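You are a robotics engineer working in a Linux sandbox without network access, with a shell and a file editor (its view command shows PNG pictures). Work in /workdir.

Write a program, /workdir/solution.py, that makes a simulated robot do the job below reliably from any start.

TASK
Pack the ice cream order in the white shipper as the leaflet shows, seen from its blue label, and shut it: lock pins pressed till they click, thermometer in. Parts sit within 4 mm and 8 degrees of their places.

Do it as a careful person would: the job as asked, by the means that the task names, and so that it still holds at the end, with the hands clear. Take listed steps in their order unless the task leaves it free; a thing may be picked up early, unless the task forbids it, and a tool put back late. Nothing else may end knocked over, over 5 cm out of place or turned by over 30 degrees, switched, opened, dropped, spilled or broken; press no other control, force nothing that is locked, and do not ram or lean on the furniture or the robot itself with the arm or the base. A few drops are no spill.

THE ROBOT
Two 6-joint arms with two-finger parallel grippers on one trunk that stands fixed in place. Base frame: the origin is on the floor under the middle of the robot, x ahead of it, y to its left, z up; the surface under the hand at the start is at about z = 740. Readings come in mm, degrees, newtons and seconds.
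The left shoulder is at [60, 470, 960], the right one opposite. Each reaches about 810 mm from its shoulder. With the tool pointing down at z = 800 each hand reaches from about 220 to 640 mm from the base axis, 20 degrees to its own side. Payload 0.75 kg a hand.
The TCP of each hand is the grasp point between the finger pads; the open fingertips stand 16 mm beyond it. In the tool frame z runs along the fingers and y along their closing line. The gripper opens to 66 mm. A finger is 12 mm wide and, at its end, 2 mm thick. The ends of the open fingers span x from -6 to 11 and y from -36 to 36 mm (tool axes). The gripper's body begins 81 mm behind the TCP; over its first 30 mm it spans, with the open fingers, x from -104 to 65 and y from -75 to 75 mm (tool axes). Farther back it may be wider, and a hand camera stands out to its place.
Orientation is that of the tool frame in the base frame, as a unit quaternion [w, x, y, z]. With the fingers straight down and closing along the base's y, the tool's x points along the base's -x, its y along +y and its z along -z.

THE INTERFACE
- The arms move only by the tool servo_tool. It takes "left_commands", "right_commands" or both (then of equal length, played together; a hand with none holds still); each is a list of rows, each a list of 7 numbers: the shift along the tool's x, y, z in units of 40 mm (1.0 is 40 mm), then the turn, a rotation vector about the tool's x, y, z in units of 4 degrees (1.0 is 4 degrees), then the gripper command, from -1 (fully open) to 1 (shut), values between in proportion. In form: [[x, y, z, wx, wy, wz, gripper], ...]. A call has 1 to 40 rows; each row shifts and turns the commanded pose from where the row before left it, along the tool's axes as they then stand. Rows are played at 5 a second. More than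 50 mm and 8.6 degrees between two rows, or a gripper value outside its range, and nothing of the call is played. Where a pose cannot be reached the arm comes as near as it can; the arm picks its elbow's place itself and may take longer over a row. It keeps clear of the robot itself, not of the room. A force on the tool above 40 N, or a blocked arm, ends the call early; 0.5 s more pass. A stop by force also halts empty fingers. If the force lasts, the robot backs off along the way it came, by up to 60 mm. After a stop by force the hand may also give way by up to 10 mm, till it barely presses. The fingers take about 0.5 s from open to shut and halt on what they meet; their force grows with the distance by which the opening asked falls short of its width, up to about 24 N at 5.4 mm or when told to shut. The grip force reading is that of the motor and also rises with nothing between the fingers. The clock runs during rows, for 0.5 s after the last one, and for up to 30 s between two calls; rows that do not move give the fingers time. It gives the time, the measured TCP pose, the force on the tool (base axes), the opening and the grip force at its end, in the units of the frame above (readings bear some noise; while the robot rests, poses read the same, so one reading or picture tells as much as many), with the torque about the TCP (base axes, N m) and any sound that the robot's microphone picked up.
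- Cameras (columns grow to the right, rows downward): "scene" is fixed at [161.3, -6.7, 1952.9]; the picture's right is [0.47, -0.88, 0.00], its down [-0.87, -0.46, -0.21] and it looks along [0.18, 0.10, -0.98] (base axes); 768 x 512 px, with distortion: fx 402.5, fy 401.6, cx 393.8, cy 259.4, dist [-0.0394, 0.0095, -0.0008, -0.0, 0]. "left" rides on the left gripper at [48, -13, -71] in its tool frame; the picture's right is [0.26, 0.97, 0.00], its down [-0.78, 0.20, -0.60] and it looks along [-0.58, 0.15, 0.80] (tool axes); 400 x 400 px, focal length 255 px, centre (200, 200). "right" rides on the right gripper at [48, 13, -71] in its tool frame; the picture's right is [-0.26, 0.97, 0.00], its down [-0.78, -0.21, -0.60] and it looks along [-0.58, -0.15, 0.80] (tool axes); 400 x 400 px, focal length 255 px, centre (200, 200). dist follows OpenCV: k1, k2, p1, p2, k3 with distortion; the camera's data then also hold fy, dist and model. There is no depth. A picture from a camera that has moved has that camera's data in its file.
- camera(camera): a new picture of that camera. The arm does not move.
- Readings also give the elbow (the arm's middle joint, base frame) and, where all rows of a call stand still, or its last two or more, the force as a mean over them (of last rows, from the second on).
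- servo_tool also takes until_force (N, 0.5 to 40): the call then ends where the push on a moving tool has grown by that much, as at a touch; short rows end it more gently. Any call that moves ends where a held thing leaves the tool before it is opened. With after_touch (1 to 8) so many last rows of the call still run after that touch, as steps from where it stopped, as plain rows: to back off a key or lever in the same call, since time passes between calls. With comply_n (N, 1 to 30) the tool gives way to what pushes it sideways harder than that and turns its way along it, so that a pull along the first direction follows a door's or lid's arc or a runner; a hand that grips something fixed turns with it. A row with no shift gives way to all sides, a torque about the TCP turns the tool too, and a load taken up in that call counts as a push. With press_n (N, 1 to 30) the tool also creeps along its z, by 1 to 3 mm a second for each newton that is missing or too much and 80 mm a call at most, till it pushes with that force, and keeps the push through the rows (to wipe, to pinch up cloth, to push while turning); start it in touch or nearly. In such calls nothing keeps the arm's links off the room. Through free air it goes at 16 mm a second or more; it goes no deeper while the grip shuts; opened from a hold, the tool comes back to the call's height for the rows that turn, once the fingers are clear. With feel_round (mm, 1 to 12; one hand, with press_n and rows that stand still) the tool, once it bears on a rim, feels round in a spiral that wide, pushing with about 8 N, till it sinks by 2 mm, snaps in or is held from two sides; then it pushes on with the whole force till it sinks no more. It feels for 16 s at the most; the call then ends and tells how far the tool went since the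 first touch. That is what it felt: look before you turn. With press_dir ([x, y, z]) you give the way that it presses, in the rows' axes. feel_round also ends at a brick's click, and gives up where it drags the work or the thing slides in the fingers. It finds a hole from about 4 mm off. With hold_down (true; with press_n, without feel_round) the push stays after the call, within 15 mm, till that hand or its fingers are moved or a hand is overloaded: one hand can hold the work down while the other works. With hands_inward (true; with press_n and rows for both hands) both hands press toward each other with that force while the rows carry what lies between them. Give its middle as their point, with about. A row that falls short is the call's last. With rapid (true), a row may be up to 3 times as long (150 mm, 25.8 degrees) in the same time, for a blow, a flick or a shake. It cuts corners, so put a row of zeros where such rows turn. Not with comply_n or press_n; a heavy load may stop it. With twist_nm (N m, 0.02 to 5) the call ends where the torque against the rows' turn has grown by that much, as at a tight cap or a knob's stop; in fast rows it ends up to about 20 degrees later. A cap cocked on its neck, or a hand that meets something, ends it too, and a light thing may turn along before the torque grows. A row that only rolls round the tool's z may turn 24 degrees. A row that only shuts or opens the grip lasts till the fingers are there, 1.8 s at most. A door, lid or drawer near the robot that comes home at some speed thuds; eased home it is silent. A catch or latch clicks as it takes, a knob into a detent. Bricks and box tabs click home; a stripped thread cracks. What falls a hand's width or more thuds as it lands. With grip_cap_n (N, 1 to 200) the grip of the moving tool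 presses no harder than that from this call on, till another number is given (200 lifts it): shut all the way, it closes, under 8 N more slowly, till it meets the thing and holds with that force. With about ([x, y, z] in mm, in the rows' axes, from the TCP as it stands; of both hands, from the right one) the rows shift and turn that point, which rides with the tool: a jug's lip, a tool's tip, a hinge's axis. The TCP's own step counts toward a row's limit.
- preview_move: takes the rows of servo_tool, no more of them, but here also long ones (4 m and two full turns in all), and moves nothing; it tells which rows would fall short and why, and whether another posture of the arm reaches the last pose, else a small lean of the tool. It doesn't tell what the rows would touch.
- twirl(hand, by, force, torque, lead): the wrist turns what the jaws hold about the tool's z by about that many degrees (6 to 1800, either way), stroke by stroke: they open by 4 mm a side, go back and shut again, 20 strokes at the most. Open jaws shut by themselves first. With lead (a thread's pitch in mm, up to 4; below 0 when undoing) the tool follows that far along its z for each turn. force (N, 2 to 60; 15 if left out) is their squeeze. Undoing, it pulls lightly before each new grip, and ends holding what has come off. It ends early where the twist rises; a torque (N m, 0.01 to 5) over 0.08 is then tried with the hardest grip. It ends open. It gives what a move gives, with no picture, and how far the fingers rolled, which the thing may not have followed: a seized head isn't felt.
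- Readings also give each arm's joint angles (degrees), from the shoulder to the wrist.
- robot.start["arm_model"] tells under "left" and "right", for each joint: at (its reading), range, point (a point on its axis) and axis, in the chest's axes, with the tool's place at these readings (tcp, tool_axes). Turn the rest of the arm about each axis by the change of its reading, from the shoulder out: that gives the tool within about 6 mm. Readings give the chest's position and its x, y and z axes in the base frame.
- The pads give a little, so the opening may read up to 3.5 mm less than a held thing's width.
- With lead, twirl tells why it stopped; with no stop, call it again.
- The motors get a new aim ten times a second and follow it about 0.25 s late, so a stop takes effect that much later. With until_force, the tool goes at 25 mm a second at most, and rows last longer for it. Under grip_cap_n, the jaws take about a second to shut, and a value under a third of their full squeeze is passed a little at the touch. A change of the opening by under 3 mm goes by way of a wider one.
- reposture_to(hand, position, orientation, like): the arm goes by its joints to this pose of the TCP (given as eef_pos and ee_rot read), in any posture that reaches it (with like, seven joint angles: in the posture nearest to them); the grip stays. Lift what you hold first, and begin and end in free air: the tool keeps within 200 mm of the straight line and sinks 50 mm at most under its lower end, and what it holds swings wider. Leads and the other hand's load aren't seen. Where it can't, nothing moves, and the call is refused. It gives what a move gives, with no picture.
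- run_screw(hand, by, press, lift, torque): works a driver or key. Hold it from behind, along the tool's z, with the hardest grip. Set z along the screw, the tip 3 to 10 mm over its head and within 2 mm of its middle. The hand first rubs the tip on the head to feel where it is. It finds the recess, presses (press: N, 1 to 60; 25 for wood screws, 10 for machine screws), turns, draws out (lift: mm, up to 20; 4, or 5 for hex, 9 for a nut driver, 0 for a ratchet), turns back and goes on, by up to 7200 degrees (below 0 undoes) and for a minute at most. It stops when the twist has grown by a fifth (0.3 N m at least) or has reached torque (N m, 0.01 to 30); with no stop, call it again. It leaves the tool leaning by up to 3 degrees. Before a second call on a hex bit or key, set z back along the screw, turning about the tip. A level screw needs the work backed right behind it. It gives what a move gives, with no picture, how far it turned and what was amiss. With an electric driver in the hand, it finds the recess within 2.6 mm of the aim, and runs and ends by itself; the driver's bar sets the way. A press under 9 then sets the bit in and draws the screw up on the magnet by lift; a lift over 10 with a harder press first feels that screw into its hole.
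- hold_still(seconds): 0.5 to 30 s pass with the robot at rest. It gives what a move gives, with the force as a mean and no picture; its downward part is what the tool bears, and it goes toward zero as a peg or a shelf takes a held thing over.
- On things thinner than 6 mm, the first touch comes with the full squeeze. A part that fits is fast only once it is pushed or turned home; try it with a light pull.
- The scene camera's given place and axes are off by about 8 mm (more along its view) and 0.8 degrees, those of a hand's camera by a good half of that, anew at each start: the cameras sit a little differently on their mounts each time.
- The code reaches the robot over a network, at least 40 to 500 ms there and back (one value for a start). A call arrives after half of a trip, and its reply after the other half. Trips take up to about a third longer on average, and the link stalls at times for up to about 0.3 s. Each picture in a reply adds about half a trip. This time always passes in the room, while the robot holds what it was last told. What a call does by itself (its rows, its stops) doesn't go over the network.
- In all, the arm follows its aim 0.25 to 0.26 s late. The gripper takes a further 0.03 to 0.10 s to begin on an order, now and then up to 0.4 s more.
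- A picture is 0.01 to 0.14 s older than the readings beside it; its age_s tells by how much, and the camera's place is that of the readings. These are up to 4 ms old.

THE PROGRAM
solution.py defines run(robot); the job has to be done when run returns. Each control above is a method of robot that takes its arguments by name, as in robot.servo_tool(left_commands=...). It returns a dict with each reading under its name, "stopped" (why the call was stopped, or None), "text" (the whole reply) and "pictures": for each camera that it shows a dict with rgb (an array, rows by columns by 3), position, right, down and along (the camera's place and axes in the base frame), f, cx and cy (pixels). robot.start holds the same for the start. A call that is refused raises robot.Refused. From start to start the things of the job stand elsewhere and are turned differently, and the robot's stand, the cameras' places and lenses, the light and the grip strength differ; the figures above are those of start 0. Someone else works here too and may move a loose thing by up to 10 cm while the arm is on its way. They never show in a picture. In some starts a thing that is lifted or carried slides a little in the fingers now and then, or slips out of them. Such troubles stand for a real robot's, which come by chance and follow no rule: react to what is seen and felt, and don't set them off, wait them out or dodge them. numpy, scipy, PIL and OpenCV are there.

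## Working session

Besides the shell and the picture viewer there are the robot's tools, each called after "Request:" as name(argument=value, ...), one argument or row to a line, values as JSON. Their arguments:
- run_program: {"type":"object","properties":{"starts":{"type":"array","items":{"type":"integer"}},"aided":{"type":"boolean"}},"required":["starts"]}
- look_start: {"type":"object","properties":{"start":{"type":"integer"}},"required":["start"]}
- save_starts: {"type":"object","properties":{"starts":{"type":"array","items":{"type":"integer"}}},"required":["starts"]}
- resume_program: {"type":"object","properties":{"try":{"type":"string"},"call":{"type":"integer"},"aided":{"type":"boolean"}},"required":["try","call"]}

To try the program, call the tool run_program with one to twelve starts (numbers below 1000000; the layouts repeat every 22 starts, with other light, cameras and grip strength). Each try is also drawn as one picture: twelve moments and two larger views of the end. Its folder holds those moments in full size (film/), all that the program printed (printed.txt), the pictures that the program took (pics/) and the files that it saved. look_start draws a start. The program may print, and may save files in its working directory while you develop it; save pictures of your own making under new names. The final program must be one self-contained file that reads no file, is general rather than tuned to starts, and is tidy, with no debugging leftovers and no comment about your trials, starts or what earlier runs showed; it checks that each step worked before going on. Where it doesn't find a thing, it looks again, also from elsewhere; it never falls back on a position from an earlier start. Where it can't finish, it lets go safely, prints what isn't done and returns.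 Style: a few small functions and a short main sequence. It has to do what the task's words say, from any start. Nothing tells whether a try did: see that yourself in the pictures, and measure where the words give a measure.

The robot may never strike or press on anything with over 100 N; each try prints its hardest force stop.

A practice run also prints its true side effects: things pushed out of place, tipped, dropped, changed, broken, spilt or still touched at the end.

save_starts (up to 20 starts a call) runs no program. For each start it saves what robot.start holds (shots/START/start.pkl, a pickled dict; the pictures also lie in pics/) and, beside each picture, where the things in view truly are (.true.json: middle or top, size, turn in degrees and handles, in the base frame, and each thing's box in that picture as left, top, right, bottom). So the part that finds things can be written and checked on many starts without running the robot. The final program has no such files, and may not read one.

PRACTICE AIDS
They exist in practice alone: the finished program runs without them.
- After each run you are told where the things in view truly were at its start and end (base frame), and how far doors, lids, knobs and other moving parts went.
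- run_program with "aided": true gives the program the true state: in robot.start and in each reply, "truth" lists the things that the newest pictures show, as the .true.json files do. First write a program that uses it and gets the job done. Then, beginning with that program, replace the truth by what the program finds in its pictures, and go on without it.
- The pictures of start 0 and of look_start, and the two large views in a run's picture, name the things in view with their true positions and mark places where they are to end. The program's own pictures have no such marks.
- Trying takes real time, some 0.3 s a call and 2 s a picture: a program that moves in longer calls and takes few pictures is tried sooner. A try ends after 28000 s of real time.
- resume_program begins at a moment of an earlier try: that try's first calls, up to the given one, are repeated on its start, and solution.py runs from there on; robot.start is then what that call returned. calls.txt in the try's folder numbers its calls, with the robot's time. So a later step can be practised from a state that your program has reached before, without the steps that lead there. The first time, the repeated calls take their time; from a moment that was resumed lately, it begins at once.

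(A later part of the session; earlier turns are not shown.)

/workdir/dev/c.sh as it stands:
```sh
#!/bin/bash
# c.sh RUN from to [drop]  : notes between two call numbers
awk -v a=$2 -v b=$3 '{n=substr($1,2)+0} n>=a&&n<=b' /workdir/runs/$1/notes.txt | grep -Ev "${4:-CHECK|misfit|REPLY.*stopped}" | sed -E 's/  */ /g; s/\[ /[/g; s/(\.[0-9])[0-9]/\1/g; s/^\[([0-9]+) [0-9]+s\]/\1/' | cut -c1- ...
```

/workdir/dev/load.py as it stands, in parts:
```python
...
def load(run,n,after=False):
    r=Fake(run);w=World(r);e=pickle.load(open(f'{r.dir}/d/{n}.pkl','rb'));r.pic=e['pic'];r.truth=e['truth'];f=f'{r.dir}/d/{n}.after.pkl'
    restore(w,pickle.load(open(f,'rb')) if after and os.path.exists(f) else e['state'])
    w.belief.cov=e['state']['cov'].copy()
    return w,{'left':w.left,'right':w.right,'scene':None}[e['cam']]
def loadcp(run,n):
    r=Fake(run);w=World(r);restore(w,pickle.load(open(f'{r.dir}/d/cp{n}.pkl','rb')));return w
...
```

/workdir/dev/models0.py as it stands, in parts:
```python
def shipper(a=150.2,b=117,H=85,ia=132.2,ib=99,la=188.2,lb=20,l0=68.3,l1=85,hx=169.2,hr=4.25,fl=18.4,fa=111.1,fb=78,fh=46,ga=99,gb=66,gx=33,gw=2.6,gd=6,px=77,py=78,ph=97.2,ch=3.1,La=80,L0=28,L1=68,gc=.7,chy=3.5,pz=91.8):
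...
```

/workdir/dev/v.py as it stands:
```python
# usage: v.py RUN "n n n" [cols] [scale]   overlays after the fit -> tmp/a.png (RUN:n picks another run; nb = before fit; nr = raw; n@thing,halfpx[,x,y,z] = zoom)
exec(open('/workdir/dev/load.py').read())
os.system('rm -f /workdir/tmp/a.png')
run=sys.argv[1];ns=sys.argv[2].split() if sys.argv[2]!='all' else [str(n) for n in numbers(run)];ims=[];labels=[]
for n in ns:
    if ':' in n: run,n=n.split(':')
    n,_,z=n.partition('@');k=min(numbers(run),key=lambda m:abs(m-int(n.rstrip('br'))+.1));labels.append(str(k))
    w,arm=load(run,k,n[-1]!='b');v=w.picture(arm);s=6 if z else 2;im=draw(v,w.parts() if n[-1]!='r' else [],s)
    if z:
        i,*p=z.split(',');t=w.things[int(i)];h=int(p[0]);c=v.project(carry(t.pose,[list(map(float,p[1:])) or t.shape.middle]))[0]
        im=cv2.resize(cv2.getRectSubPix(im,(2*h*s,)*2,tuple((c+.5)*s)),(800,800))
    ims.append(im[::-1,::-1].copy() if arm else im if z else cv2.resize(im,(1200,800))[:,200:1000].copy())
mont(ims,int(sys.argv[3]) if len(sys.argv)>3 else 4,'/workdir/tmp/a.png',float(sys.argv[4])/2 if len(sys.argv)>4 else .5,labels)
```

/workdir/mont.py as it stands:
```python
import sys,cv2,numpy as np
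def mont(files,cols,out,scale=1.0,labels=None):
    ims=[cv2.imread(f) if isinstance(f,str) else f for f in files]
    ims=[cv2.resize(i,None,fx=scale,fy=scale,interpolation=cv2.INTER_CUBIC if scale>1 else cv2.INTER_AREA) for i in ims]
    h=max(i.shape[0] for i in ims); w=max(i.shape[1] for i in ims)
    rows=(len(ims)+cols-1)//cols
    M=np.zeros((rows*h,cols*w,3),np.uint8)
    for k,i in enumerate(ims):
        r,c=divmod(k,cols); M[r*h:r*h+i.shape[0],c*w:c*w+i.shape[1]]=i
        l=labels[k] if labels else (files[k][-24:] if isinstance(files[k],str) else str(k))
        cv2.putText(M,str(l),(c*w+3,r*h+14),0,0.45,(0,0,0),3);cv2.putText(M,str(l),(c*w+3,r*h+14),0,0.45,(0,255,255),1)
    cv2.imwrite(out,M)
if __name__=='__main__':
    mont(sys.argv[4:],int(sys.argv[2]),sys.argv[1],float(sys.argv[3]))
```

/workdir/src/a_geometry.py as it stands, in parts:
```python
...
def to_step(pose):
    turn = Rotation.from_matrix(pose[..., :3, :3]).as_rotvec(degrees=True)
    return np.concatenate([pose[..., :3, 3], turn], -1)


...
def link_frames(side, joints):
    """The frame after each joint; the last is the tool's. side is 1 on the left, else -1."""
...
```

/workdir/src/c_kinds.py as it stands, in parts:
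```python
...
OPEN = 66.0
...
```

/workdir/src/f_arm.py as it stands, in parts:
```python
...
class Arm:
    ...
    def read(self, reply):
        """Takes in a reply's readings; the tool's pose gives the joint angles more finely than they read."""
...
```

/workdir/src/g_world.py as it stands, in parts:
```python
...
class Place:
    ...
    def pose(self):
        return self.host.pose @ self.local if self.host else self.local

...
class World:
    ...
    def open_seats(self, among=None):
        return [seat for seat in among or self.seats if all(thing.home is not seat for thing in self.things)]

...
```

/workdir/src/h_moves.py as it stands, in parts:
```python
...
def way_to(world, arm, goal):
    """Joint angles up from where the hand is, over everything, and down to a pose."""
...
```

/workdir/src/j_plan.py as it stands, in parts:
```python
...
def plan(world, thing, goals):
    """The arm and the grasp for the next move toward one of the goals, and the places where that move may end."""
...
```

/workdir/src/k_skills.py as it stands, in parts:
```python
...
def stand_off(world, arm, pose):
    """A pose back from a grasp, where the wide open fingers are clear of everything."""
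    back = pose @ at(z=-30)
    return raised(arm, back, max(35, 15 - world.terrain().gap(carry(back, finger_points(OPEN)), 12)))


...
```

Request:
run_program(
  starts=[0,23,34,37,38,6,3,18,42],
  aided=true,
)

```text
start 0: the program ran to its end; ended at 2946 s after 1467 calls; force stops 0; side effects: none; picture: runs/025_start0/film.png
truly, at the start (base frame, mm): insulated shipper middle [557.0, 171.0, 788.0], turned -91.0 degrees; shipper lid middle [493.0, 574.0, 768.0], turned -90.0 degrees; slim ice brick middle [549.0, -90.0, 789.0], turned 0.0 degrees; slim ice brick middle [549.0, -140.0, 789.0], turned 0.0 degrees; slim ice brick middle [549.0, -190.0, 789.0], turned 0.0 degrees; slim ice brick middle [549.0, -240.0, 789.0], turned 0.0 degrees; strawberry ice cream cup middle [334.0, -208.0, 774.0], turned -112.0 degrees; strawberry ice cream cup middle [498.0, -360.0, 766.0], turned 93.0 degrees; chocolate ice cream cup middle [298.0, -307.0, 766.0], turned 148.0 degrees; chocolate ice cream cup middle [406.0, -78.0, 774.0], turned 87.0 degrees; pistachio ice cream cup middle [328.0, -93.0, 774.0], turned -99.0 degrees; pistachio ice cream cup middle [392.0, -347.0, 766.0], turned -18.0 degrees; long card divider middle [356.0, 190.0, 768.0], turned -90.0 degrees; short card divider middle [314.0, 268.0, 768.0], turned -90.0 degrees; short card divider middle [314.0, 112.0, 768.0], turned -90.0 degrees; dial thermometer middle [359.0, 322.0, 778.0], turned -90.0 degrees
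truly, at the end (base frame, mm): insulated shipper middle [518.0, 189.0, 788.0], turned -91.0 degrees; shipper lid middle [518.0, 188.0, 853.0], turned 89.0 degrees; dial thermometer middle [519.0, 187.0, 865.0], turned -105.0 degrees; lock pin middle [517.0, 21.0, 834.0], turned -75.0 degrees; lock pin middle [520.0, 358.0, 834.0], turned 4.0 degrees; teal t-shirt middle [461.0, -569.0, 784.0], its own corners (two of the hem, then the upper outer ends) [[473.0, -638.0, 741.0], [469.0, -428.0, 749.0], [522.0, -515.0, 741.0], [512.0, -554.0, 741.0]], the middle of its top edge [534.0, -499.0, 741.0], 14% lying open; narrow tray middle [333.0, 169.0, 767.0], turned -91.0 degrees; frozen goods tray middle [466.0, -165.0, 751.0], turned -90.0 degrees
Mishap: the chocolate cup has moved.
Mishap: the lid does not go in.
Mishap: the lid does not go in.
Mishap: the lid does not go in.
Mishap: the left arm did not get there (stopped in row 7 (left hand): the held thing left the tool; the commanded pose is now the measured one).
The order is packed and shut.

start 23: the program ran to its end; ended at 3660 s after 1624 calls; force stops 0; side effects: none; picture: runs/025_start23/film.png
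truly, at the start (base frame, mm): insulated shipper middle [669.0, 174.0, 788.0], turned 0.0 degrees; shipper lid middle [477.0, 559.0, 768.0], turned 171.0 degrees; slim ice brick middle [599.0, -40.0, 789.0], turned 0.0 degrees; slim ice brick middle [599.0, -90.0, 789.0], turned 0.0 degrees; slim ice brick middle [599.0, -140.0, 789.0], turned 0.0 degrees; slim ice brick middle [599.0, -190.0, 789.0], turned 0.0 degrees; strawberry ice cream cup middle [373.0, -178.0, 774.0], turned -26.0 degrees; strawberry ice cream cup middle [462.0, -146.0, 774.0], turned -175.0 degrees; chocolate ice cream cup middle [561.0, -291.0, 766.0], turned -83.0 degrees; chocolate ice cream cup middle [469.0, -40.0, 774.0], turned -90.0 degrees; pistachio ice cream cup middle [391.0, -40.0, 774.0], turned -40.0 degrees; pistachio ice cream cup middle [472.0, -315.0, 766.0], turned -87.0 degrees; long card divider middle [406.0, 240.0, 768.0], turned -90.0 degrees; short card divider middle [364.0, 318.0, 768.0], turned -90.0 degrees; short card divider middle [364.0, 162.0, 768.0], turned -90.0 degrees; dial thermometer middle [331.0, 297.0, 760.0], turned -90.0 degrees
truly, at the end (base frame, mm): insulated shipper middle [571.0, 215.0, 788.0], turned -84.0 degrees; shipper lid middle [570.0, 215.0, 853.0], turned 96.0 degrees; dial thermometer middle [331.0, 297.0, 759.0], turned -90.0 degrees; lock pin middle [553.0, 383.0, 835.0], turned -89.0 degrees; lock pin middle [588.0, 47.0, 834.0], turned 78.0 degrees; teal t-shirt middle [511.0, -519.0, 784.0], its own corners (two of the hem, then the upper outer ends) [[523.0, -588.0, 741.0], [519.0, -378.0, 749.0], [572.0, -465.0, 741.0], [562.0, -504.0, 741.0]], the middle of its top edge [584.0, -449.0, 741.0], 14% lying open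; narrow tray middle [384.0, 220.0, 767.0], turned -90.0 degrees
Mishap: the lid does not go in.
Mishap: the lid does not go in.
Mishap: the lid does not go in.
Mishap: the lid does not go in.
Mishap: the left arm did not get there (out of reach).
Mishap: the left arm did not get there (out of reach).
Mishap: the left arm did not get there (out of reach).
Mishap: the left arm did not get there (out of reach).
Mishap: the left arm did not get there (out of reach).
Mishap: the left arm did not get there (out of reach).
Mishap: the left arm did not get there (out of reach).
Mishap: the left arm did not get there (out of reach).
Not done: thermometer.

start 34: the program ran to its end; ended at 1696 s after 941 calls; force stops 0; side effects: none; picture: runs/025_start34/film.png
truly, at the start (base frame, mm): insulated shipper middle [590.0, 318.0, 788.0], turned -93.0 degrees; shipper lid middle [522.0, 734.0, 768.0], turned -4.0 degrees; slim ice brick middle [599.0, 60.0, 789.0], turned 0.0 degrees; slim ice brick middle [599.0, 10.0, 789.0], turned 0.0 degrees; slim ice brick middle [599.0, -40.0, 789.0], turned 0.0 degrees; slim ice brick middle [599.0, -90.0, 789.0], turned 0.0 degrees; strawberry ice cream cup middle [391.0, -15.0, 774.0], turned -90.0 degrees; strawberry ice cream cup middle [469.0, -90.0, 774.0], turned -115.0 degrees; chocolate ice cream cup middle [391.0, -90.0, 774.0], turned -65.0 degrees; chocolate ice cream cup middle [564.0, -222.0, 766.0], turned -60.0 degrees; pistachio ice cream cup middle [391.0, 60.0, 774.0], turned -40.0 degrees; pistachio ice cream cup middle [469.0, -15.0, 774.0], turned -65.0 degrees; long card divider middle [406.0, 340.0, 768.0], turned -90.0 degrees; short card divider middle [364.0, 418.0, 768.0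], turned -90.0 degrees; short card divider middle [364.0, 262.0, 768.0], turned -90.0 degrees; dial thermometer middle [497.0, 587.0, 769.0], turned -122.0 degrees
truly, at the end (base frame, mm): insulated shipper middle [564.0, 411.0, 788.0], turned -82.0 degrees; shipper lid middle [565.0, 412.0, 853.0], turned -82.0 degrees; dial thermometer middle [565.0, 412.0, 865.0], turned -146.0 degrees; lock pin middle [587.0, 243.0, 834.0], turned -172.0 degrees; lock pin middle [542.0, 578.0, 835.0], turned -133.0 degrees; narrow tray middle [385.0, 319.0, 767.0], turned -90.0 degrees; teal t-shirt middle [511.0, -419.0, 784.0], its own corners (two of the hem, then the upper outer ends) [[523.0, -488.0, 741.0], [519.0, -278.0, 749.0], [572.0, -365.0, 741.0], [562.0, -404.0, 741.0]], the middle of its top edge [584.0, -349.0, 741.0], 14% lying open
Mishap: the short divider has moved.
Mishap: the left arm did not get there (stopped in row 10 (left hand): the arm was blocked; the commanded pose is now the measured one).
The order is packed and shut.

start 37: the program ran to its end; ended at 1866 s after 1020 calls; force stops 0; side effects: none; picture: runs/025_start37/film.png
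truly, at the start (base frame, mm): insulated shipper middle [697.0, 211.0, 788.0], turned 2.0 degrees; shipper lid middle [529.0, 620.0, 768.0], turned -3.0 degrees; slim ice brick middle [599.0, -40.0, 789.0], turned 0.0 degrees; slim ice brick middle [599.0, -90.0, 789.0], turned 0.0 degrees; slim ice brick middle [599.0, -140.0, 789.0], turned 0.0 degrees; slim ice brick middle [599.0, -190.0, 789.0], turned 0.0 degrees; strawberry ice cream cup middle [391.0, -115.0, 774.0], turned -90.0 degrees; strawberry ice cream cup middle [424.0, -308.0, 766.0], turned 120.0 degrees; chocolate ice cream cup middle [588.0, -269.0, 766.0], turned 139.0 degrees; chocolate ice cream cup middle [469.0, -40.0, 774.0], turned -90.0 degrees; pistachio ice cream cup middle [391.0, -40.0, 774.0], turned -40.0 degrees; pistachio ice cream cup middle [469.0, -115.0, 774.0], turned -65.0 degrees; long card divider middle [406.0, 240.0, 768.0], turned -90.0 degrees; short card divider middle [364.0, 318.0, 768.0], turned -90.0 degrees; short card divider middle [364.0, 162.0, 768.0], turned -90.0 degrees; dial thermometer middle [410.0, 412.0, 759.0], turned -168.0 degrees
truly, at the end (base frame, mm): insulated shipper middle [567.0, 303.0, 788.0], turned -82.0 degrees; shipper lid middle [567.0, 302.0, 853.0], turned -82.0 degrees; dial thermometer middle [568.0, 302.0, 865.0], turned 60.0 degrees; lock pin middle [543.0, 470.0, 834.0], turned -128.0 degrees; lock pin middle [591.0, 135.0, 835.0], turned 32.0 degrees; teal t-shirt middle [511.0, -519.0, 784.0], its own corners (two of the hem, then the upper outer ends) [[523.0, -588.0, 741.0], [519.0, -378.0, 749.0], [572.0, -465.0, 741.0], [562.0, -504.0, 741.0]], the middle of its top edge [584.0, -449.0, 741.0], 14% lying open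; narrow tray middle [384.0, 220.0, 767.0], turned -90.0 degrees
Mishap: the right arm did not get there (stopped in row 14 (right hand): the held thing left the tool; the commanded pose is now the measured one).
Mishap: the pistachio cup has moved.
Mishap: the right arm did not get there (stopped in row 40 (right hand): the held thing left the tool; the commanded pose is now the measured one).
Mishap: the ice brick has moved.
Mishap: the ice brick is not in the hand.
The order is packed and shut.

start 38: the program ran to its end; ended at 2760 s after 1372 calls; force stops 0; side effects: none; picture: runs/025_start38/film.png
truly, at the start (base frame, mm): insulated shipper middle [531.0, 62.0, 788.0], turned -94.0 degrees; shipper lid middle [498.0, 476.0, 768.0], turned -83.0 degrees; slim ice brick middle [549.0, -190.0, 789.0], turned 0.0 degrees; slim ice brick middle [549.0, -240.0, 789.0], turned 0.0 degrees; slim ice brick middle [549.0, -290.0, 789.0], turned 0.0 degrees; slim ice brick middle [549.0, -340.0, 789.0], turned 0.0 degrees; strawberry ice cream cup middle [341.0, -265.0, 774.0], turned -90.0 degrees; strawberry ice cream cup middle [428.0, -452.0, 766.0], turned 123.0 degrees; chocolate ice cream cup middle [521.0, -427.0, 766.0], turned -70.0 degrees; chocolate ice cream cup middle [419.0, -190.0, 774.0], turned -90.0 degrees; pistachio ice cream cup middle [341.0, -190.0, 774.0], turned -40.0 degrees; pistachio ice cream cup middle [323.0, -462.0, 766.0], turned -97.0 degrees; long card divider middle [356.0, 90.0, 768.0], turned -90.0 degrees; short card divider middle [314.0, 168.0, 768.0], turned -90.0 degrees; short card divider middle [314.0, 12.0, 768.0], turned -90.0 degrees; dial thermometer middle [259.0, 119.0, 769.0],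 turned -170.0 degrees
truly, at the end (base frame, mm): insulated shipper middle [521.0, 93.0, 788.0], turned -83.0 degrees; shipper lid middle [521.0, 93.0, 853.0], turned -84.0 degrees; dial thermometer middle [259.0, 119.0, 769.0], turned -170.0 degrees; lock pin middle [355.0, 237.0, 758.0], turned -82.0 degrees; lock pin middle [276.0, -80.0, 763.0], turned 54.0 degrees; teal t-shirt middle [462.0, -669.0, 784.0], its own corners (two of the hem, then the upper outer ends) [[473.0, -738.0, 741.0], [469.0, -528.0, 749.0], [523.0, -615.0, 741.0], [512.0, -654.0, 741.0]], the middle of its top edge [534.0, -599.0, 741.0], 14% lying open; frozen goods tray middle [466.0, -264.0, 751.0], turned -90.0 degrees; narrow tray middle [341.0, 72.0, 767.0], turned -90.0 degrees
Mishap: the long divider has moved.
Mishap: the short divider has moved.
Mishap: something is in the right hand's way.
Mishap: the lid does not go in.
Mishap: the lid does not go in.
Mishap: the left arm did not get there (out of reach).
Mishap: the left arm did not get there (out of reach).
Mishap: the left arm did not get there (out of reach).
Mishap: the left arm did not get there (out of reach).
Mishap: the left arm did not get there (out of reach).
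Mishap: the left arm did not get there (out of reach).
Mishap: the left arm did not get there (out of reach).
Mishap: the left arm did not get there (out of reach).
Not done: lock pin, lock pin, thermometer.

start 6: the program ran to its end; ended at 1693 s after 911 calls; force stops 0; side effects: none; picture: runs/025_start6/film.png
truly, at the start (base frame, mm): insulated shipper middle [617.0, 314.0, 788.0], turned -93.0 degrees; shipper lid middle [522.0, 674.0, 768.0], turned -4.0 degrees; slim ice brick middle [599.0, 60.0, 789.0], turned 0.0 degrees; slim ice brick middle [599.0, 10.0, 789.0], turned 0.0 degrees; slim ice brick middle [599.0, -40.0, 789.0], turned 0.0 degrees; slim ice brick middle [599.0, -90.0, 789.0], turned 0.0 degrees; strawberry ice cream cup middle [486.0, -196.0, 766.0], turned 170.0 degrees; strawberry ice cream cup middle [469.0, -90.0, 774.0], turned -115.0 degrees; chocolate ice cream cup middle [391.0, -90.0, 774.0], turned -65.0 degrees; chocolate ice cream cup middle [469.0, 60.0, 774.0], turned -90.0 degrees; pistachio ice cream cup middle [391.0, 60.0, 774.0], turned -40.0 degrees; pistachio ice cream cup middle [469.0, -15.0, 774.0], turned -65.0 degrees; long card divider middle [406.0, 340.0, 768.0], turned -90.0 degrees; short card divider middle [364.0, 418.0, 768.0], turned -90.0 degrees; short card divider middle [364.0, 262.0, 768.0], turned -90.0 degrees; dial thermometer middle [468.0, 479.0, 769.0], turned 154.0 degrees
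truly, at the end (base frame, mm): insulated shipper middle [570.0, 357.0, 788.0], turned -83.0 degrees; shipper lid middle [570.0, 356.0, 853.0], turned -83.0 degrees; dial thermometer middle [570.0, 356.0, 865.0], turned -1.0 degrees; lock pin middle [591.0, 189.0, 834.0], turned -54.0 degrees; narrow tray middle [385.0, 320.0, 767.0], turned -90.0 degrees; teal t-shirt middle [511.0, -419.0, 784.0], its own corners (two of the hem, then the upper outer ends) [[523.0, -488.0, 741.0], [519.0, -278.0, 749.0], [572.0, -365.0, 741.0], [562.0, -404.0, 741.0]], the middle of its top edge [584.0, -349.0, 741.0], 13% lying open
Mishap: the lock pin has moved.
The order is packed and shut.

start 3: the program ran to its end; ended at 1865 s after 992 calls; force stops 0; side effects: none; picture: runs/025_start3/film.png
truly, at the start (base frame, mm): insulated shipper middle [636.0, 161.0, 788.0], turned -1.0 degrees; shipper lid middle [469.0, 544.0, 768.0], turned 9.0 degrees; slim ice brick middle [549.0, -90.0, 789.0], turned 0.0 degrees; slim ice brick middle [549.0, -140.0, 789.0], turned 0.0 degrees; slim ice brick middle [549.0, -190.0, 789.0], turned 0.0 degrees; slim ice brick middle [549.0, -240.0, 789.0], turned 0.0 degrees; strawberry ice cream cup middle [341.0, -165.0, 774.0], turned -90.0 degrees; strawberry ice cream cup middle [419.0, -240.0, 774.0], turned -115.0 degrees; chocolate ice cream cup middle [501.0, -333.0, 766.0], turned 81.0 degrees; chocolate ice cream cup middle [458.0, -14.0, 766.0], turned -5.0 degrees; pistachio ice cream cup middle [341.0, -90.0, 774.0], turned -40.0 degrees; pistachio ice cream cup middle [419.0, -165.0, 774.0], turned -65.0 degrees; long card divider middle [356.0, 190.0, 768.0], turned -90.0 degrees; short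 card divider middle [314.0, 268.0, 768.0], turned -90.0 degrees; short card divider middle [314.0, 112.0, 768.0], turned -90.0 degrees; dial thermometer middle [359.0, 322.0, 778.0], turned -90.0 degrees
truly, at the end (base frame, mm): insulated shipper middle [519.0, 240.0, 788.0], turned -88.0 degrees; shipper lid middle [519.0, 239.0, 853.0], turned -88.0 degrees; dial thermometer middle [520.0, 239.0, 865.0], turned -143.0 degrees; lock pin middle [513.0, 409.0, 834.0], turned 9.0 degrees; lock pin middle [524.0, 71.0, 834.0], turned 17.0 degrees; teal t-shirt middle [461.0, -569.0, 784.0], its own corners (two of the hem, then the upper outer ends) [[473.0, -638.0, 741.0], [469.0, -428.0, 749.0], [522.0, -515.0, 741.0], [512.0, -554.0, 741.0]], the middle of its top edge [534.0, -499.0, 741.0], 14% lying open; narrow tray middle [338.0, 165.0, 767.0], turned -92.0 degrees; frozen goods tray middle [466.0, -165.0, 751.0], turned -90.0 degrees
Mishap: the shipper has moved.
The order is packed and shut.

start 18: the program ran to its end; ended at 2044 s after 1101 calls; force stops 0; side effects: none; picture: runs/025_start18/film.png
truly, at the start (base frame, mm): insulated shipper middle [607.0, 238.0, 788.0], turned -95.0 degrees; shipper lid middle [540.0, 587.0, 768.0], turned 179.0 degrees; slim ice brick middle [599.0, -40.0, 789.0], turned 0.0 degrees; slim ice brick middle [599.0, -90.0, 789.0], turned 0.0 degrees; slim ice brick middle [599.0, -140.0, 789.0], turned 0.0 degrees; slim ice brick middle [599.0, -190.0, 789.0], turned 0.0 degrees; strawberry ice cream cup middle [391.0, -115.0, 774.0], turned -90.0 degrees; strawberry ice cream cup middle [413.0, -202.0, 774.0], turned -82.0 degrees; chocolate ice cream cup middle [614.0, -302.0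, 766.0], turned 161.0 degrees; chocolate ice cream cup middle [469.0, -40.0, 774.0], turned -90.0 degrees; pistachio ice cream cup middle [391.0, -40.0, 774.0], turned -40.0 degrees; pistachio ice cream cup middle [320.0, -240.0, 766.0], turned 13.0 degrees; long card divider middle [406.0, 240.0, 768.0], turned -90.0 degrees; short card divider middle [364.0, 318.0, 768.0], turned -90.0 degrees; short card divider middle [364.0, 162.0, 768.0], turned -90.0 degrees; dial thermometer middle [409.0, 372.0, 778.0], turned -90.0 degrees
truly, at the end (base frame, mm): insulated shipper middle [569.0, 273.0, 788.0], turned -84.0 degrees; shipper lid middle [569.0, 273.0, 853.0], turned 95.0 degrees; dial thermometer middle [569.0, 272.0, 865.0], turned -140.0 degrees; lock pin middle [586.0, 105.0, 833.0], turned 50.0 degrees; lock pin middle [552.0, 441.0, 834.0], turned -97.0 degrees; teal t-shirt middle [511.0, -519.0, 784.0], its own corners (two of the hem, then the upper outer ends) [[523.0, -588.0, 741.0], [519.0, -378.0, 749.0], [573.0, -465.0, 741.0], [562.0, -504.0, 741.0]], the middle of its top edge [584.0, -449.0, 741.0], 14% lying open; narrow tray middle [383.0, 221.0, 767.0], turned -90.0 degrees
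Mishap: the lid does not go in.
Mishap: the shipper is out of reach.
The order is packed and shut.

start 42: the program ran to its end; ended at 2264 s after 1022 calls; force stops 0; side effects: none; picture: runs/025_start42/film.png
truly, at the start (base frame, mm): insulated shipper middle [679.0, 175.0, 788.0], turned -8.0 degrees; shipper lid middle [527.0, 635.0, 768.0], turned 161.0 degrees; slim ice brick middle [599.0, -40.0, 789.0], turned 0.0 degrees; slim ice brick middle [599.0, -90.0, 789.0], turned 0.0 degrees; slim ice brick middle [599.0, -140.0, 789.0], turned 0.0 degrees; slim ice brick middle [599.0, -190.0, 789.0], turned 0.0 degrees; strawberry ice cream cup middle [515.0, -302.0, 766.0], turned 171.0 degrees; strawberry ice cream cup middle [396.0, -336.0, 766.0], turned -97.0 degrees; chocolate ice cream cup middle [317.0, -225.0, 766.0], turned -48.0 degrees; chocolate ice cream cup middle [469.0, -40.0, 774.0], turned -90.0 degrees; pistachio ice cream cup middle [601.0, -317.0, 766.0], turned -111.0 degrees; pistachio ice cream cup middle [389.0, -94.0, 774.0], turned -48.0 degrees; long card divider middle [406.0, 240.0, 768.0], turned -90.0 degrees; short card divider middle [364.0, 318.0, 768.0], turned -90.0 degrees; short card divider middle [364.0, 162.0, 768.0], turned -90.0 degrees; dial thermometer middle [313.0, 299.0, 759.0], turned -170.0 degrees
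truly, at the end (base frame, mm): insulated shipper middle [573.0, 307.0, 788.0], turned -81.0 degrees; shipper lid middle [573.0, 307.0, 853.0], turned 99.0 degrees; dial thermometer middle [573.0, 306.0, 865.0], turned -51.0 degrees; lock pin middle [545.0, 473.0, 835.0], turned -99.0 degrees; lock pin middle [600.0, 140.0, 835.0], turned -106.0 degrees; teal t-shirt middle [511.0, -519.0, 784.0], its own corners (two of the hem, then the upper outer ends) [[523.0, -588.0, 741.0], [519.0, -378.0, 749.0], [573.0, -465.0, 741.0], [562.0, -504.0, 741.0]], the middle of its top edge [584.0, -449.0, 741.0], 14% lying open; narrow tray middle [385.0, 220.0, 767.0], turned -90.0 degrees
Mishap: the chocolate cup has moved.
Mishap: the lock pin has moved.
The order is packed and shut.
```

```bash
cd /workdir; sort -n tmp/mem.txt | tail -1; cat > dev/sum.sh <<'EOF'
#!/bin/bash
for r in /workdir/runs/$1_*; do echo "== $(basename $r) verdicts $(grep -c VERDICT $r/notes.txt) $(grep END $r/notes.txt)"; grep -E "MISHAP|STOCK|found in hand" $r/notes.txt | sed -E 's/  */ /g; s/^\[([0-9]+) [0-9]+s\]/\1/; s/; the commanded.*//; s/did not get there \(stopped in row//' | cut -c1-110 | head -${2:-10}; done
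EOF
chmod +x dev/sum.sh; dev/sum.sh 025
```

```text
2132
== 025_start0 verdicts 17 [1467 2946s] END real 2901 cpu 279
189 STOCK short divider True 2
234 MISHAP the chocolate cup has moved
235 STOCK chocolate cup False 2
944 MISHAP the lid does not go in
945 STOCK shipper True 6
1150 MISHAP the lid does not go in
1269 MISHAP the lid does not go in
1270 STOCK shipper True 4
1413 MISHAP the left arm  7 (left hand): the held thing left the tool
1418 STOCK thermometer False 0
== 025_start18 verdicts 17 [1101 2044s] END real 1777 cpu 173
56 STOCK strawberry cup True 4
125 STOCK strawberry cup True 3
161 STOCK lock pin True 2
260 STOCK lock pin True 2
336 STOCK lock pin True 2
446 STOCK lock pin True 2
500 STOCK lock pin True 2
517 found in hand 0 [-5.71 0.56 -8.64 0.84 2.79 0.66]
928 MISHAP the lid does not go in
929 STOCK lock pin True 2
== 025_start23 verdicts 16 [1624 3660s] END real 3807 cpu 267
55 STOCK chocolate cup True 2
160 STOCK chocolate cup True 19
162 STOCK lock pin True 18
244 STOCK chocolate cup True 2
282 STOCK lock pin True 2
284 STOCK lock pin True 2
374 STOCK lock pin True 2
486 STOCK lock pin True 2
793 STOCK lock pin True 2
1098 MISHAP the lid does not go in
== 025_start3 verdicts 17 [992 1865s] END real 1562 cpu 173
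56 STOCK divider rack True 22
77 MISHAP the shipper has moved
82 STOCK shipper False 2
84 STOCK short divider True 2
228 STOCK short divider True 2
== 025_start34 verdicts 17 [941 1696s] END real 1486 cpu 188
57 STOCK pistachio cup True 3
139 found in hand 0 [-0.03 0.08 0.96 -0.07 -4.97 -0.2 ]
171 STOCK short divider True 4
212 MISHAP the short divider has moved
213 STOCK short divider False 2
216 STOCK pistachio cup True 2
424 found in hand -20 [ 1.04 0.05 -5. 0.12 -4.51 -0.01]
554 MISHAP the left arm  10 (left hand): the arm was blocked
== 025_start37 verdicts 17 [1020 1866s] END real 1598 cpu 193
66 STOCK lock pin False 5
193 STOCK strawberry cup True 19
304 STOCK strawberry cup True 2
376 STOCK strawberry cup True 4
388 MISHAP the right arm  14 (right hand): the held thing left the tool
393 STOCK pistachio cup False 0
399 MISHAP the pistachio cup has moved
400 STOCK pistachio cup False 2
558 MISHAP the right arm  40 (right hand): the held thing left the tool
563 STOCK ice brick False 0
== 025_start38 verdicts 14 [1372 2760s] END real 2690 cpu 428
92 MISHAP the long divider has moved
97 STOCK long divider False 2
99 STOCK short divider True 2
139 STOCK short divider True 4
141 STOCK short divider True 2
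143 STOCK lock pin True 6
192 STOCK divider rack True 5
194 STOCK short divider True 2
196 STOCK lock pin True 7
241 MISHAP the short divider has moved
== 025_start42 verdicts 17 [1022 2264s] END real 1768 cpu 169
170 STOCK short divider True 2
209 STOCK short divider True 3
252 STOCK lock pin True 3
349 MISHAP the chocolate cup has moved
350 STOCK chocolate cup False 2
591 found in hand 0 [ 0.05 -0.85 4.33 3.61 -0.6 -3.31]
641 STOCK lock pin True 2
860 STOCK lock pin True 2
959 MISHAP the lock pin has moved
960 STOCK lock pin False 2
== 025_start6 verdicts 17 [911 1693s] END real 1489 cpu 180
67 STOCK strawberry cup True 4
69 STOCK chocolate cup False 4
268 STOCK strawberry cup True 2
419 STOCK lock pin True 3
768 MISHAP the lock pin has moved
769 STOCK lock pin False 2
```

```bash
cd /workdir && pkill -f "sleep 30"; cp -r src old/src_025; grep -n "out of reach" runs/025_start23/notes.txt | head -2 | cut -c1-300; grep -n "out of reach" runs/025_start38/notes.txt | head -2 | cut -c1-300; dev/c.sh 025_start23 1560 1600 "misfit" 14;  dev/c.sh 025_start38 1300 1360 "misfit" 24
```

```text
1358:[1600 3603s] REPLY servo_tool {'left hand out of reach, approached as far as the arm can': "row 29 (row 29: the arm would meet the robot's body; short by 6.0 mm and 0.0 degrees)"}
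1359:[1601 3604s] MISHAP the left arm did not get there (out of reach)
1082:[1335 2654s] REPLY servo_tool {'left hand out of reach, approached as far as the arm can': "row 25 (row 25: the arm would meet the robot's body; short by 4.0 mm and 0.0 degrees)"}
1083:[1336 2655s] MISHAP the left arm did not get there (out of reach)
1561 look L brtr3:51! sh0:98 li1:98 lopi18:71
1562 look R sh0:94 li1:94 lopi18:97
1564 over [-0.2 0.2 -0.9 -0.1 0.1 0.0] in hand [-1.9 0.3 1. -0.0 0.0 0.0] [42. 59. 39. 13. 32. -17.]
1565 lower [0.4 0.5 25.9 0.0 -0.0 0.0] [0. 0. 0.]
1566 lower [-0.1 -1.0 18.7 -0.0 -0.0 0.0] [0.0 -0.3 -0.9]
1567 lower [0.8 -1.3 15.9 -0.0 -0.4 -0.0] [-0.2 0.0 -0.3]
1568 lower [1. -1.0 12.5 -0.0 -0.6 -0.1] [-1.0 0.1 -1.9]
1569 lower [1.1 -1.3 9.7 -0.1 -0.7 0.0] [-1.5 0.0 -3. ]
1570 lower [1.2 -1.4 9.3 -0.2 -0.7 0.0] [-1.5 0.0 -3. ]
1571 wiggled [-0.5 -1.2 8. -0.1 0.3 -0.1]
1572 lower [1.6 -1.5 7.8 0.0 -0.5 -0.1] [-0. 0. -0.]
1573 lower [3.2 -1.5 7.5 -0. -1.2 -0.3] [-1.1 -0.1 -3. ]
1578 look L brtr3:55 sh0:99 li1:99 lopi18:71
1579 look R sh0:97 li1:97 lopi18:93
1301 look R brtr3:74 dira2:50! li1:97
1303 look R dira2:90 brtr3:85 lopi18:100 li1:98
1305 look R dira2:76 li1:94
1307 look R li1:96
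1310 look S dira2:82 brtr3:80 th19:92 lopi18:20! lopi17:95 li1:91
1310 candidates shipper (0.2, array([516., 89., 788.]), 1.0) (0.1, array([325., 926., 788.]), 1.0)
1312 look R sh0:92 lodi4:96 icbr7:88 icbr9:50! shdi6:88 icbr10:85 icbr8:92 shdi5:100 dira2:96 picu16:95 chcu13:94 picu15:93 stcu11:97 chcu14:93 stcu12:83 lopi18:97
1312 berth [515.5 89.4 -83.7] [2.2] [504.5 101.2 -89.9] [0.6 -30.4 -30.4]
1312 CHECKPOINT lid
1312 stop seat 0.4 0
1316 look R sh0:95 dira2:89 lopi18:80 li1:98
1317 look L li1:99
1319 look R sh0:95 dira2:90 lopi18:80 li1:98
1320 look L li1:99
1323 over [0.0 -0.3 0.1 -0.1 -0.0 0.0] in hand [-1.9 0.2 -2.2 0.7 7.2 -0.0] [33. 40. 65. 24. 59. -60.]
1324 lower [0.7 1.0 15.9 0.1 0.1 -0.2] [0. 0. 0.]
1325 lower [-1.1 -1.3 11.1 0.0 0.0 -0.0] [0.5 -0.3 0.0]
1326 lower [0.0 -0.9 6.0 -0.1 0.1 -0.0] [-0.1 0.1 -0.5]
1327 lower [-0.7 -1.0 1.8 -0.2 0.2 -0.1] [-0.6 0.1 -0.9]
1332 look R sh0:81 li1:91 dira2:89 lopi18:73
1333 look L brtr3:79 li1:97 dira2:82
1333 VERDICT lid [0. 0. 0.] tilt 0
1334 look S brtr3:81 dira2:87 sh0:73 li1:73 th19:88 lopi17:100
1334 CHECKPOINT lock pin
```

```bash
cd /workdir && n=$(grep "plan lid" runs/025_start18/notes.txt | head -1 | sed -E 's/^\[([0-9]+).*/\1/'); dev/c.sh 025_start18 $n $((n+45)) "misfit|review" 45
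```

```text
762 look L sh0:93 brtr3:60 dira2:86 icbr7:94 shdi6:98 icbr10:97 lodi4:93 icbr9:67 picu16:83 picu15:85 chcu13:88 chcu14:97
762 CHECKPOINT lid
762 plan lid left 0.2 start 0.0 1
764 look L li1:100
766 look L li1:97
767 at grasp [-0.3 -0.8 -1.3 0.0 0.0 0.1] [-14. 39. 82. 0. 59. -15.]
769 gripped 43.7
770 stop seat 0.1 0
773 look R sh0:91 dira2:82 th19:88 li1:99
774 look L brtr3:66 li1:97
776 look R sh0:39! dira2:83 th19:87 li1:99
777 look L brtr3:72 li1:97
778 look L brtr3:64 li1:96
782 over [0.1 -0.7 -0.1 -0.1 0.0 0.1] in hand [0.3 0.0 1.8 -0.4 0. -0.0] [22. 42. 56. 0. 83. -63.]
783 lower [-0.1 -0.1 14.5 -0.0 0.0 0. ] [0. 0. 0.]
784 lower [-0. -0.1 9.1 0.0 -0. 0.0] [0.1 -0.0 0.6]
785 lower [0.2 0.8 4.0 0.2 -0.0 0. ] [0.1 -0.0 0.3]
786 lower [0.9 1. 2.0 0.3 -0.3 0.0] [-0.2 0.0 -0.0]
787 lower [0.9 1.1 2.0 0.3 -0.3 0.0] [-0.8 0.4 -1.1]
788 lower [0.4 0.6 2.0 0.6 -0.4 0.0] [-1.4 0.8 -2.1]
793 look R sh0:82 li1:95 dira2:61 th19:87
794 look L brtr3:55! li1:100
794 CHECKPOINT lid
796 look L sh0:92 brtr3:47! li1:96
796 plan lid left 0.4 start 0.2 1
798 look L brtr3:56 li1:99
800 look L brtr3:55 li1:97
801 at grasp [-0.2 -0.2 0.8 0.1 0.0 -0.0] [22. 42. 60. 0. 78. -63.]
803 gripped 43.7
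804 stop seat 0.2 0
806 look R sh0:48! dira2:79 th19:88 li1:97
807 look L brtr3:68 li1:96
```

```bash
cd /workdir && grep -E "misfit lid" runs/025_start{18,0,23,38}/notes.txt | awk '$5<20' | sed -E 's/runs.025_start//; s/.notes.txt//' | awk '{printf "%s %s %s | ", $1,$5,$6}'; echo; grep -E "review|VERDICT ice" runs/025_start18/notes.txt | head -18 | cut -c1-100; python dev/v.py 025_start18 "773 776 793 794 796 796b 798 800" 4 0.9; python - <<'EOF'
import pickle
for n in (773,793,794,796,798):
    e=pickle.load(open(f'/workdir/runs/025_start18/d/{n}.pkl','rb'))
    print(n,[(q['name'][:9],q['centre'],q['yaw'],q['tilt']) for q in e['truth'] if 'shipper' in q['name']])
EOF
```

```text
18:[794 9.4 1.11 | 18:[796 8.6 0.62 | 18:[952 1.73 0.29 | 18:[952 1.73 0.29 | 18:[1099 0.96 0.24 | 0:[806 11.16 0.51 | 0:[808 10.86 0.55 | 0:[977 7.45 1.28 | 0:[980 6.67 1.17 | 0:[1017 12.33 1.13 | 0:[1296 1.73 0.39 | 0:[1296 1.73 0.39 | 0:[1465 1.26 0.25 | 23:[827 4.89 0.43 | 23:[829 4.47 0.5 | 23:[856 10.52 3.7 | 23:[858 11.12 3.43 | 23:[888 10.01 4.05 | 23:[890 10.03 3.65 | 23:[925 5.72 4.2 | 23:[927 6.3 3.86 | 23:[966 13.52 4.08 | 23:[1493 1.29 0.17 | 23:[1493 1.29 0.17 | 38:[1015 5.81 1.54 | 38:[1017 4.98 1.59 | 38:[1333 1.0 0.32 | 38:[1333 1.0 0.32 | 
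[569 1064s] VERDICT ice brick [-0.01 -1.71  0.  ] tilt 0
[635 1185s] VERDICT ice brick [ 0.69 -1.38  0.  ] tilt 0
[698 1294s] VERDICT ice brick [ 1.74 -0.17  0.  ] tilt 0
[757 1397s] VERDICT ice brick [1.35 0.85 0.  ] tilt 0
[762 1406s] review long divider 1.01 0.58 [0.96, 0.93]
[762 1406s] review short divider 0.67 0.46 [0.91, None]
[762 1406s] review short divider 0.73 0.33 [0.93, 0.98]
[762 1406s] review ice brick 1.33 0.98 [0.98, 0.94]
[762 1406s] review ice brick 1.99 0.31 [1.0, None]
[762 1406s] review ice brick 1.64 1.8 [0.31, 0.67]
[762 1406s] review ice brick 1.17 0.54 [0.94, 0.97]
[762 1406s] review strawberry cup 1.58 0.9 [0.81, None]
[762 1406s] review strawberry cup 1.97 1.03 [0.99, None]
[762 1406s] review chocolate cup 1.03 0.64 [0.82, 0.88]
[762 1406s] review chocolate cup 1.37 0.56 [0.82, 0.97]
[762 1406s] review pistachio cup 0.87 0.92 [0.75, 0.85]
[762 1406s] review pistachio cup 1.66 0.33 [0.79, 0.83]
[1099 2034s] review lid 0.96 0.24 [0.96, 0.97]
773 [('insulated', [568.0, 273.0, 788.0], -84.0, 0), ('shipper l', [569.0, 272.0, 887.0], 96.0, 0)]
793 [('insulated', [568.0, 273.0, 788.0], -84.0, 0), ('shipper l', [568.0, 273.0, 853.0], 96.0, 0)]
794 [('insulated', [568.0, 273.0, 788.0], -84.0, 0), ('shipper l', [568.0, 273.0, 853.0], 96.0, 0)]
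796 [('insulated', [568.0, 273.0, 788.0], -84.0, 0), ('shipper l', [568.0, 273.0, 853.0], 96.0, 0)]
798 [('insulated', [568.0, 273.0, 788.0], -84.0, 0), ('shipper l', [568.0, 273.0, 853.0], 96.0, 0)]
```

View /workdir/tmp/a.png

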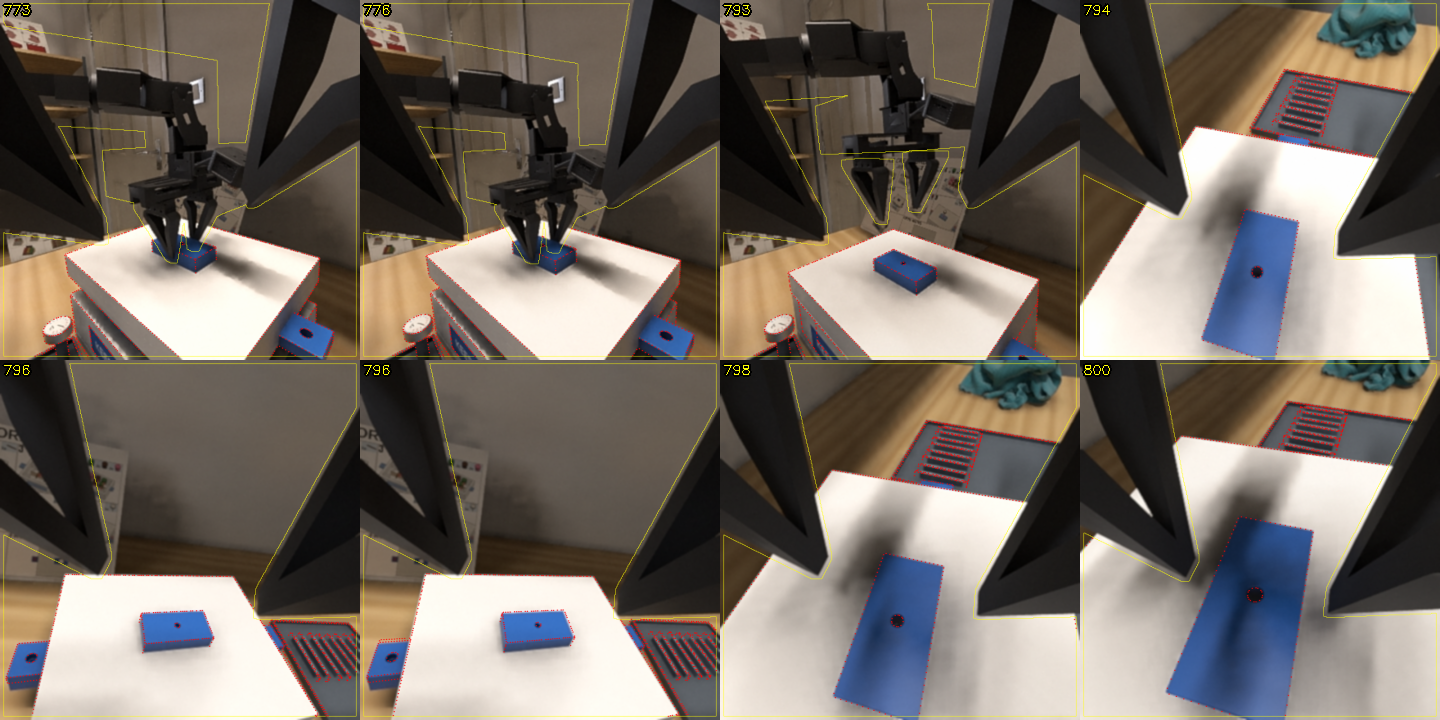

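```bash
cd /workdir && cat > tmp/t.py <<'EOF'
exec(open('/workdir/dev/load.py').read())
for run,n in (('025_start23',1599),('025_start38',1334)):
    w=loadcp(run,n)
    seats=w.open_seats();kind=seats[0].kind
    ts=sorted([t for t in w.things if t.kind is kind and not t.home],key=lambda t:abs(t.middle-w.shipper.middle)[1])
    t=ts[0];print(t.name,to_step(t.pose))
    arm,g,stops=plan(w,t,[s for s in seats if s.kind is kind]);arm.opening=OPEN
    path=way_to(w,arm,stand_off(w,arm,t.pose@g.pose))
    for k,q in enumerate(path):
        if k%4==0 or k==len(path)-1:
            F=link_frames(arm.side,q);print(k,q.round(),'tcp',F[-1][:3,3].round(),'wrist',F[4][:3,3].round(),'elbow',F[2][:3,3].round())
EOF
python tmp/t.py; grep -h "out of reach, appr" runs/*/notes.txt | sed -E 's/^[^{]*//' | cut -c60-200 | sort | uniq -c | sort -rn | head -8; python dev/v.py 025_start38 "1334r 025_start23:1599r" 2 1.6
```

```text
thermometer [ 366.1   297.41  759.55  128.68    0.42 -125.45]
[0 0s] plan thermometer left 5.73 start 0.07 119
0 [38. 50. 33.  2. 69. -6.] tcp [578.  63. 961.] wrist [ 510.  124. 1138.] elbow [ 273.  306. 1106.]
4 [ 40.  44.  46.  -6.  65. -11.] tcp [557.  77. 948.] wrist [ 482.  114. 1130.] elbow [ 253.  307. 1133.]
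8 [ 45.  35.  67. -20.  60. -19.] tcp [513. 107. 932.] wrist [ 426.  111. 1112.] elbow [ 216.  316. 1173.]
12 [ 49.  25.  89. -34.  54. -28.] tcp [463. 146. 920.] wrist [ 358.  128. 1089.] elbow [ 177.  335. 1208.]
16 [ 53.  14. 110. -48.  48. -36.] tcp [407. 190. 907.] wrist [ 286.  166. 1064.] elbow [ 139.  364. 1236.]
20 [ 58.   4. 132. -62.  43. -45.] tcp [346. 241. 888.] wrist [ 214.  225. 1038.] elbow [ 104.  400. 1254.]
24 [ 62.  -5. 152. -75.  37. -53.] tcp [285. 296. 863.] wrist [ 153.  295. 1013.] elbow [  76.  440. 1264.]
28 [ 62.   3. 153. -87.  36. -39.] tcp [285. 297. 834.] wrist [153. 296. 984.] elbow [  94.  406. 1257.]
30 [ 62.   6. 153. -92.  36. -32.] tcp [285. 297. 821.] wrist [153. 296. 971.] elbow [ 103.  389. 1252.]
lock pin [ 373.88  237.47  759.23  126.63    3.96 -122.69]
[0 0s] plan lock pin left 8.86 start 5.75 2
0 [ 32.  35.  60.  23.  68. -58.] tcp [516. 104. 968.] wrist [ 503.  197. 1144.] elbow [ 249.  353. 1171.]
4 [ 37.  29.  72.   9.  64. -60.] tcp [474. 119. 943.] wrist [ 452.  172. 1134.] elbow [ 218.  350. 1193.]
8 [ 45.  20.  90. -10.  59. -62.] tcp [417. 153. 922.] wrist [ 370.  157. 1116.] elbow [ 172.  357. 1221.]
12 [ 53.  11. 109. -30.  54. -65.] tcp [370. 189. 914.] wrist [ 285.  167. 1094.] elbow [ 130.  376. 1243.]
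16 [ 61.   2. 127. -50.  49. -67.] tcp [326. 221. 911.] wrist [ 206.  202. 1069.] elbow [  94.  407. 1257.]
20 [ 65.  -2. 135. -59.  47. -68.] tcp [307. 233. 908.] wrist [ 174.  225. 1057.] elbow [  82.  424. 1262.]
24 [ 65.  12. 138. -75.  40. -46.] tcp [307. 233. 834.] wrist [174. 225. 983.] elbow [ 110.  362. 1242.]
26 [ 65.  14. 138. -78.  39. -42.] tcp [307. 233. 821.] wrist [174. 225. 970.] elbow [ 116.  351. 1236.]
      8 : "row 10 (row 10: the arm would meet the robot's body; short by 8.0 mm and 0.0 degrees)"}
      2 : "row 9 (row 9: the arm would meet the robot's body; short by 3.0 mm and 0.0 degrees)"}
      1 : 'row 7 (row 7: joint 6 at its end (1 is at the shoulder); short by 4.0 mm and 0.0 degrees)', 'stops so far': '1, the hardest at 40 N'}
      1 : 'row 7 (row 7: joint 6 at its end (1 is at the shoulder); short by 22.0 mm and 1.0 degrees)', 'stops so far': '1, the hardest at 40 N'}
      1 : 'row 16 (row 16: joint 6 at its end (1 is at the shoulder); short by 10.0 mm and 1.0 degrees)', 'stops so far': '1, the hardest at 40 N'}
      1 : 'row 1 (row 1: joint 2 at its end (1 is at the shoulder); short by 9.0 mm and 1.0 degrees)'}
      1 : "row 38 (row 38: the arm would meet the robot's body; short by 8.0 mm and 0.0 degrees)"}
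      1 : "row 35 (row 35: the arm would meet the robot's body; short by 8.0 mm and 0.0 degrees)"}
```

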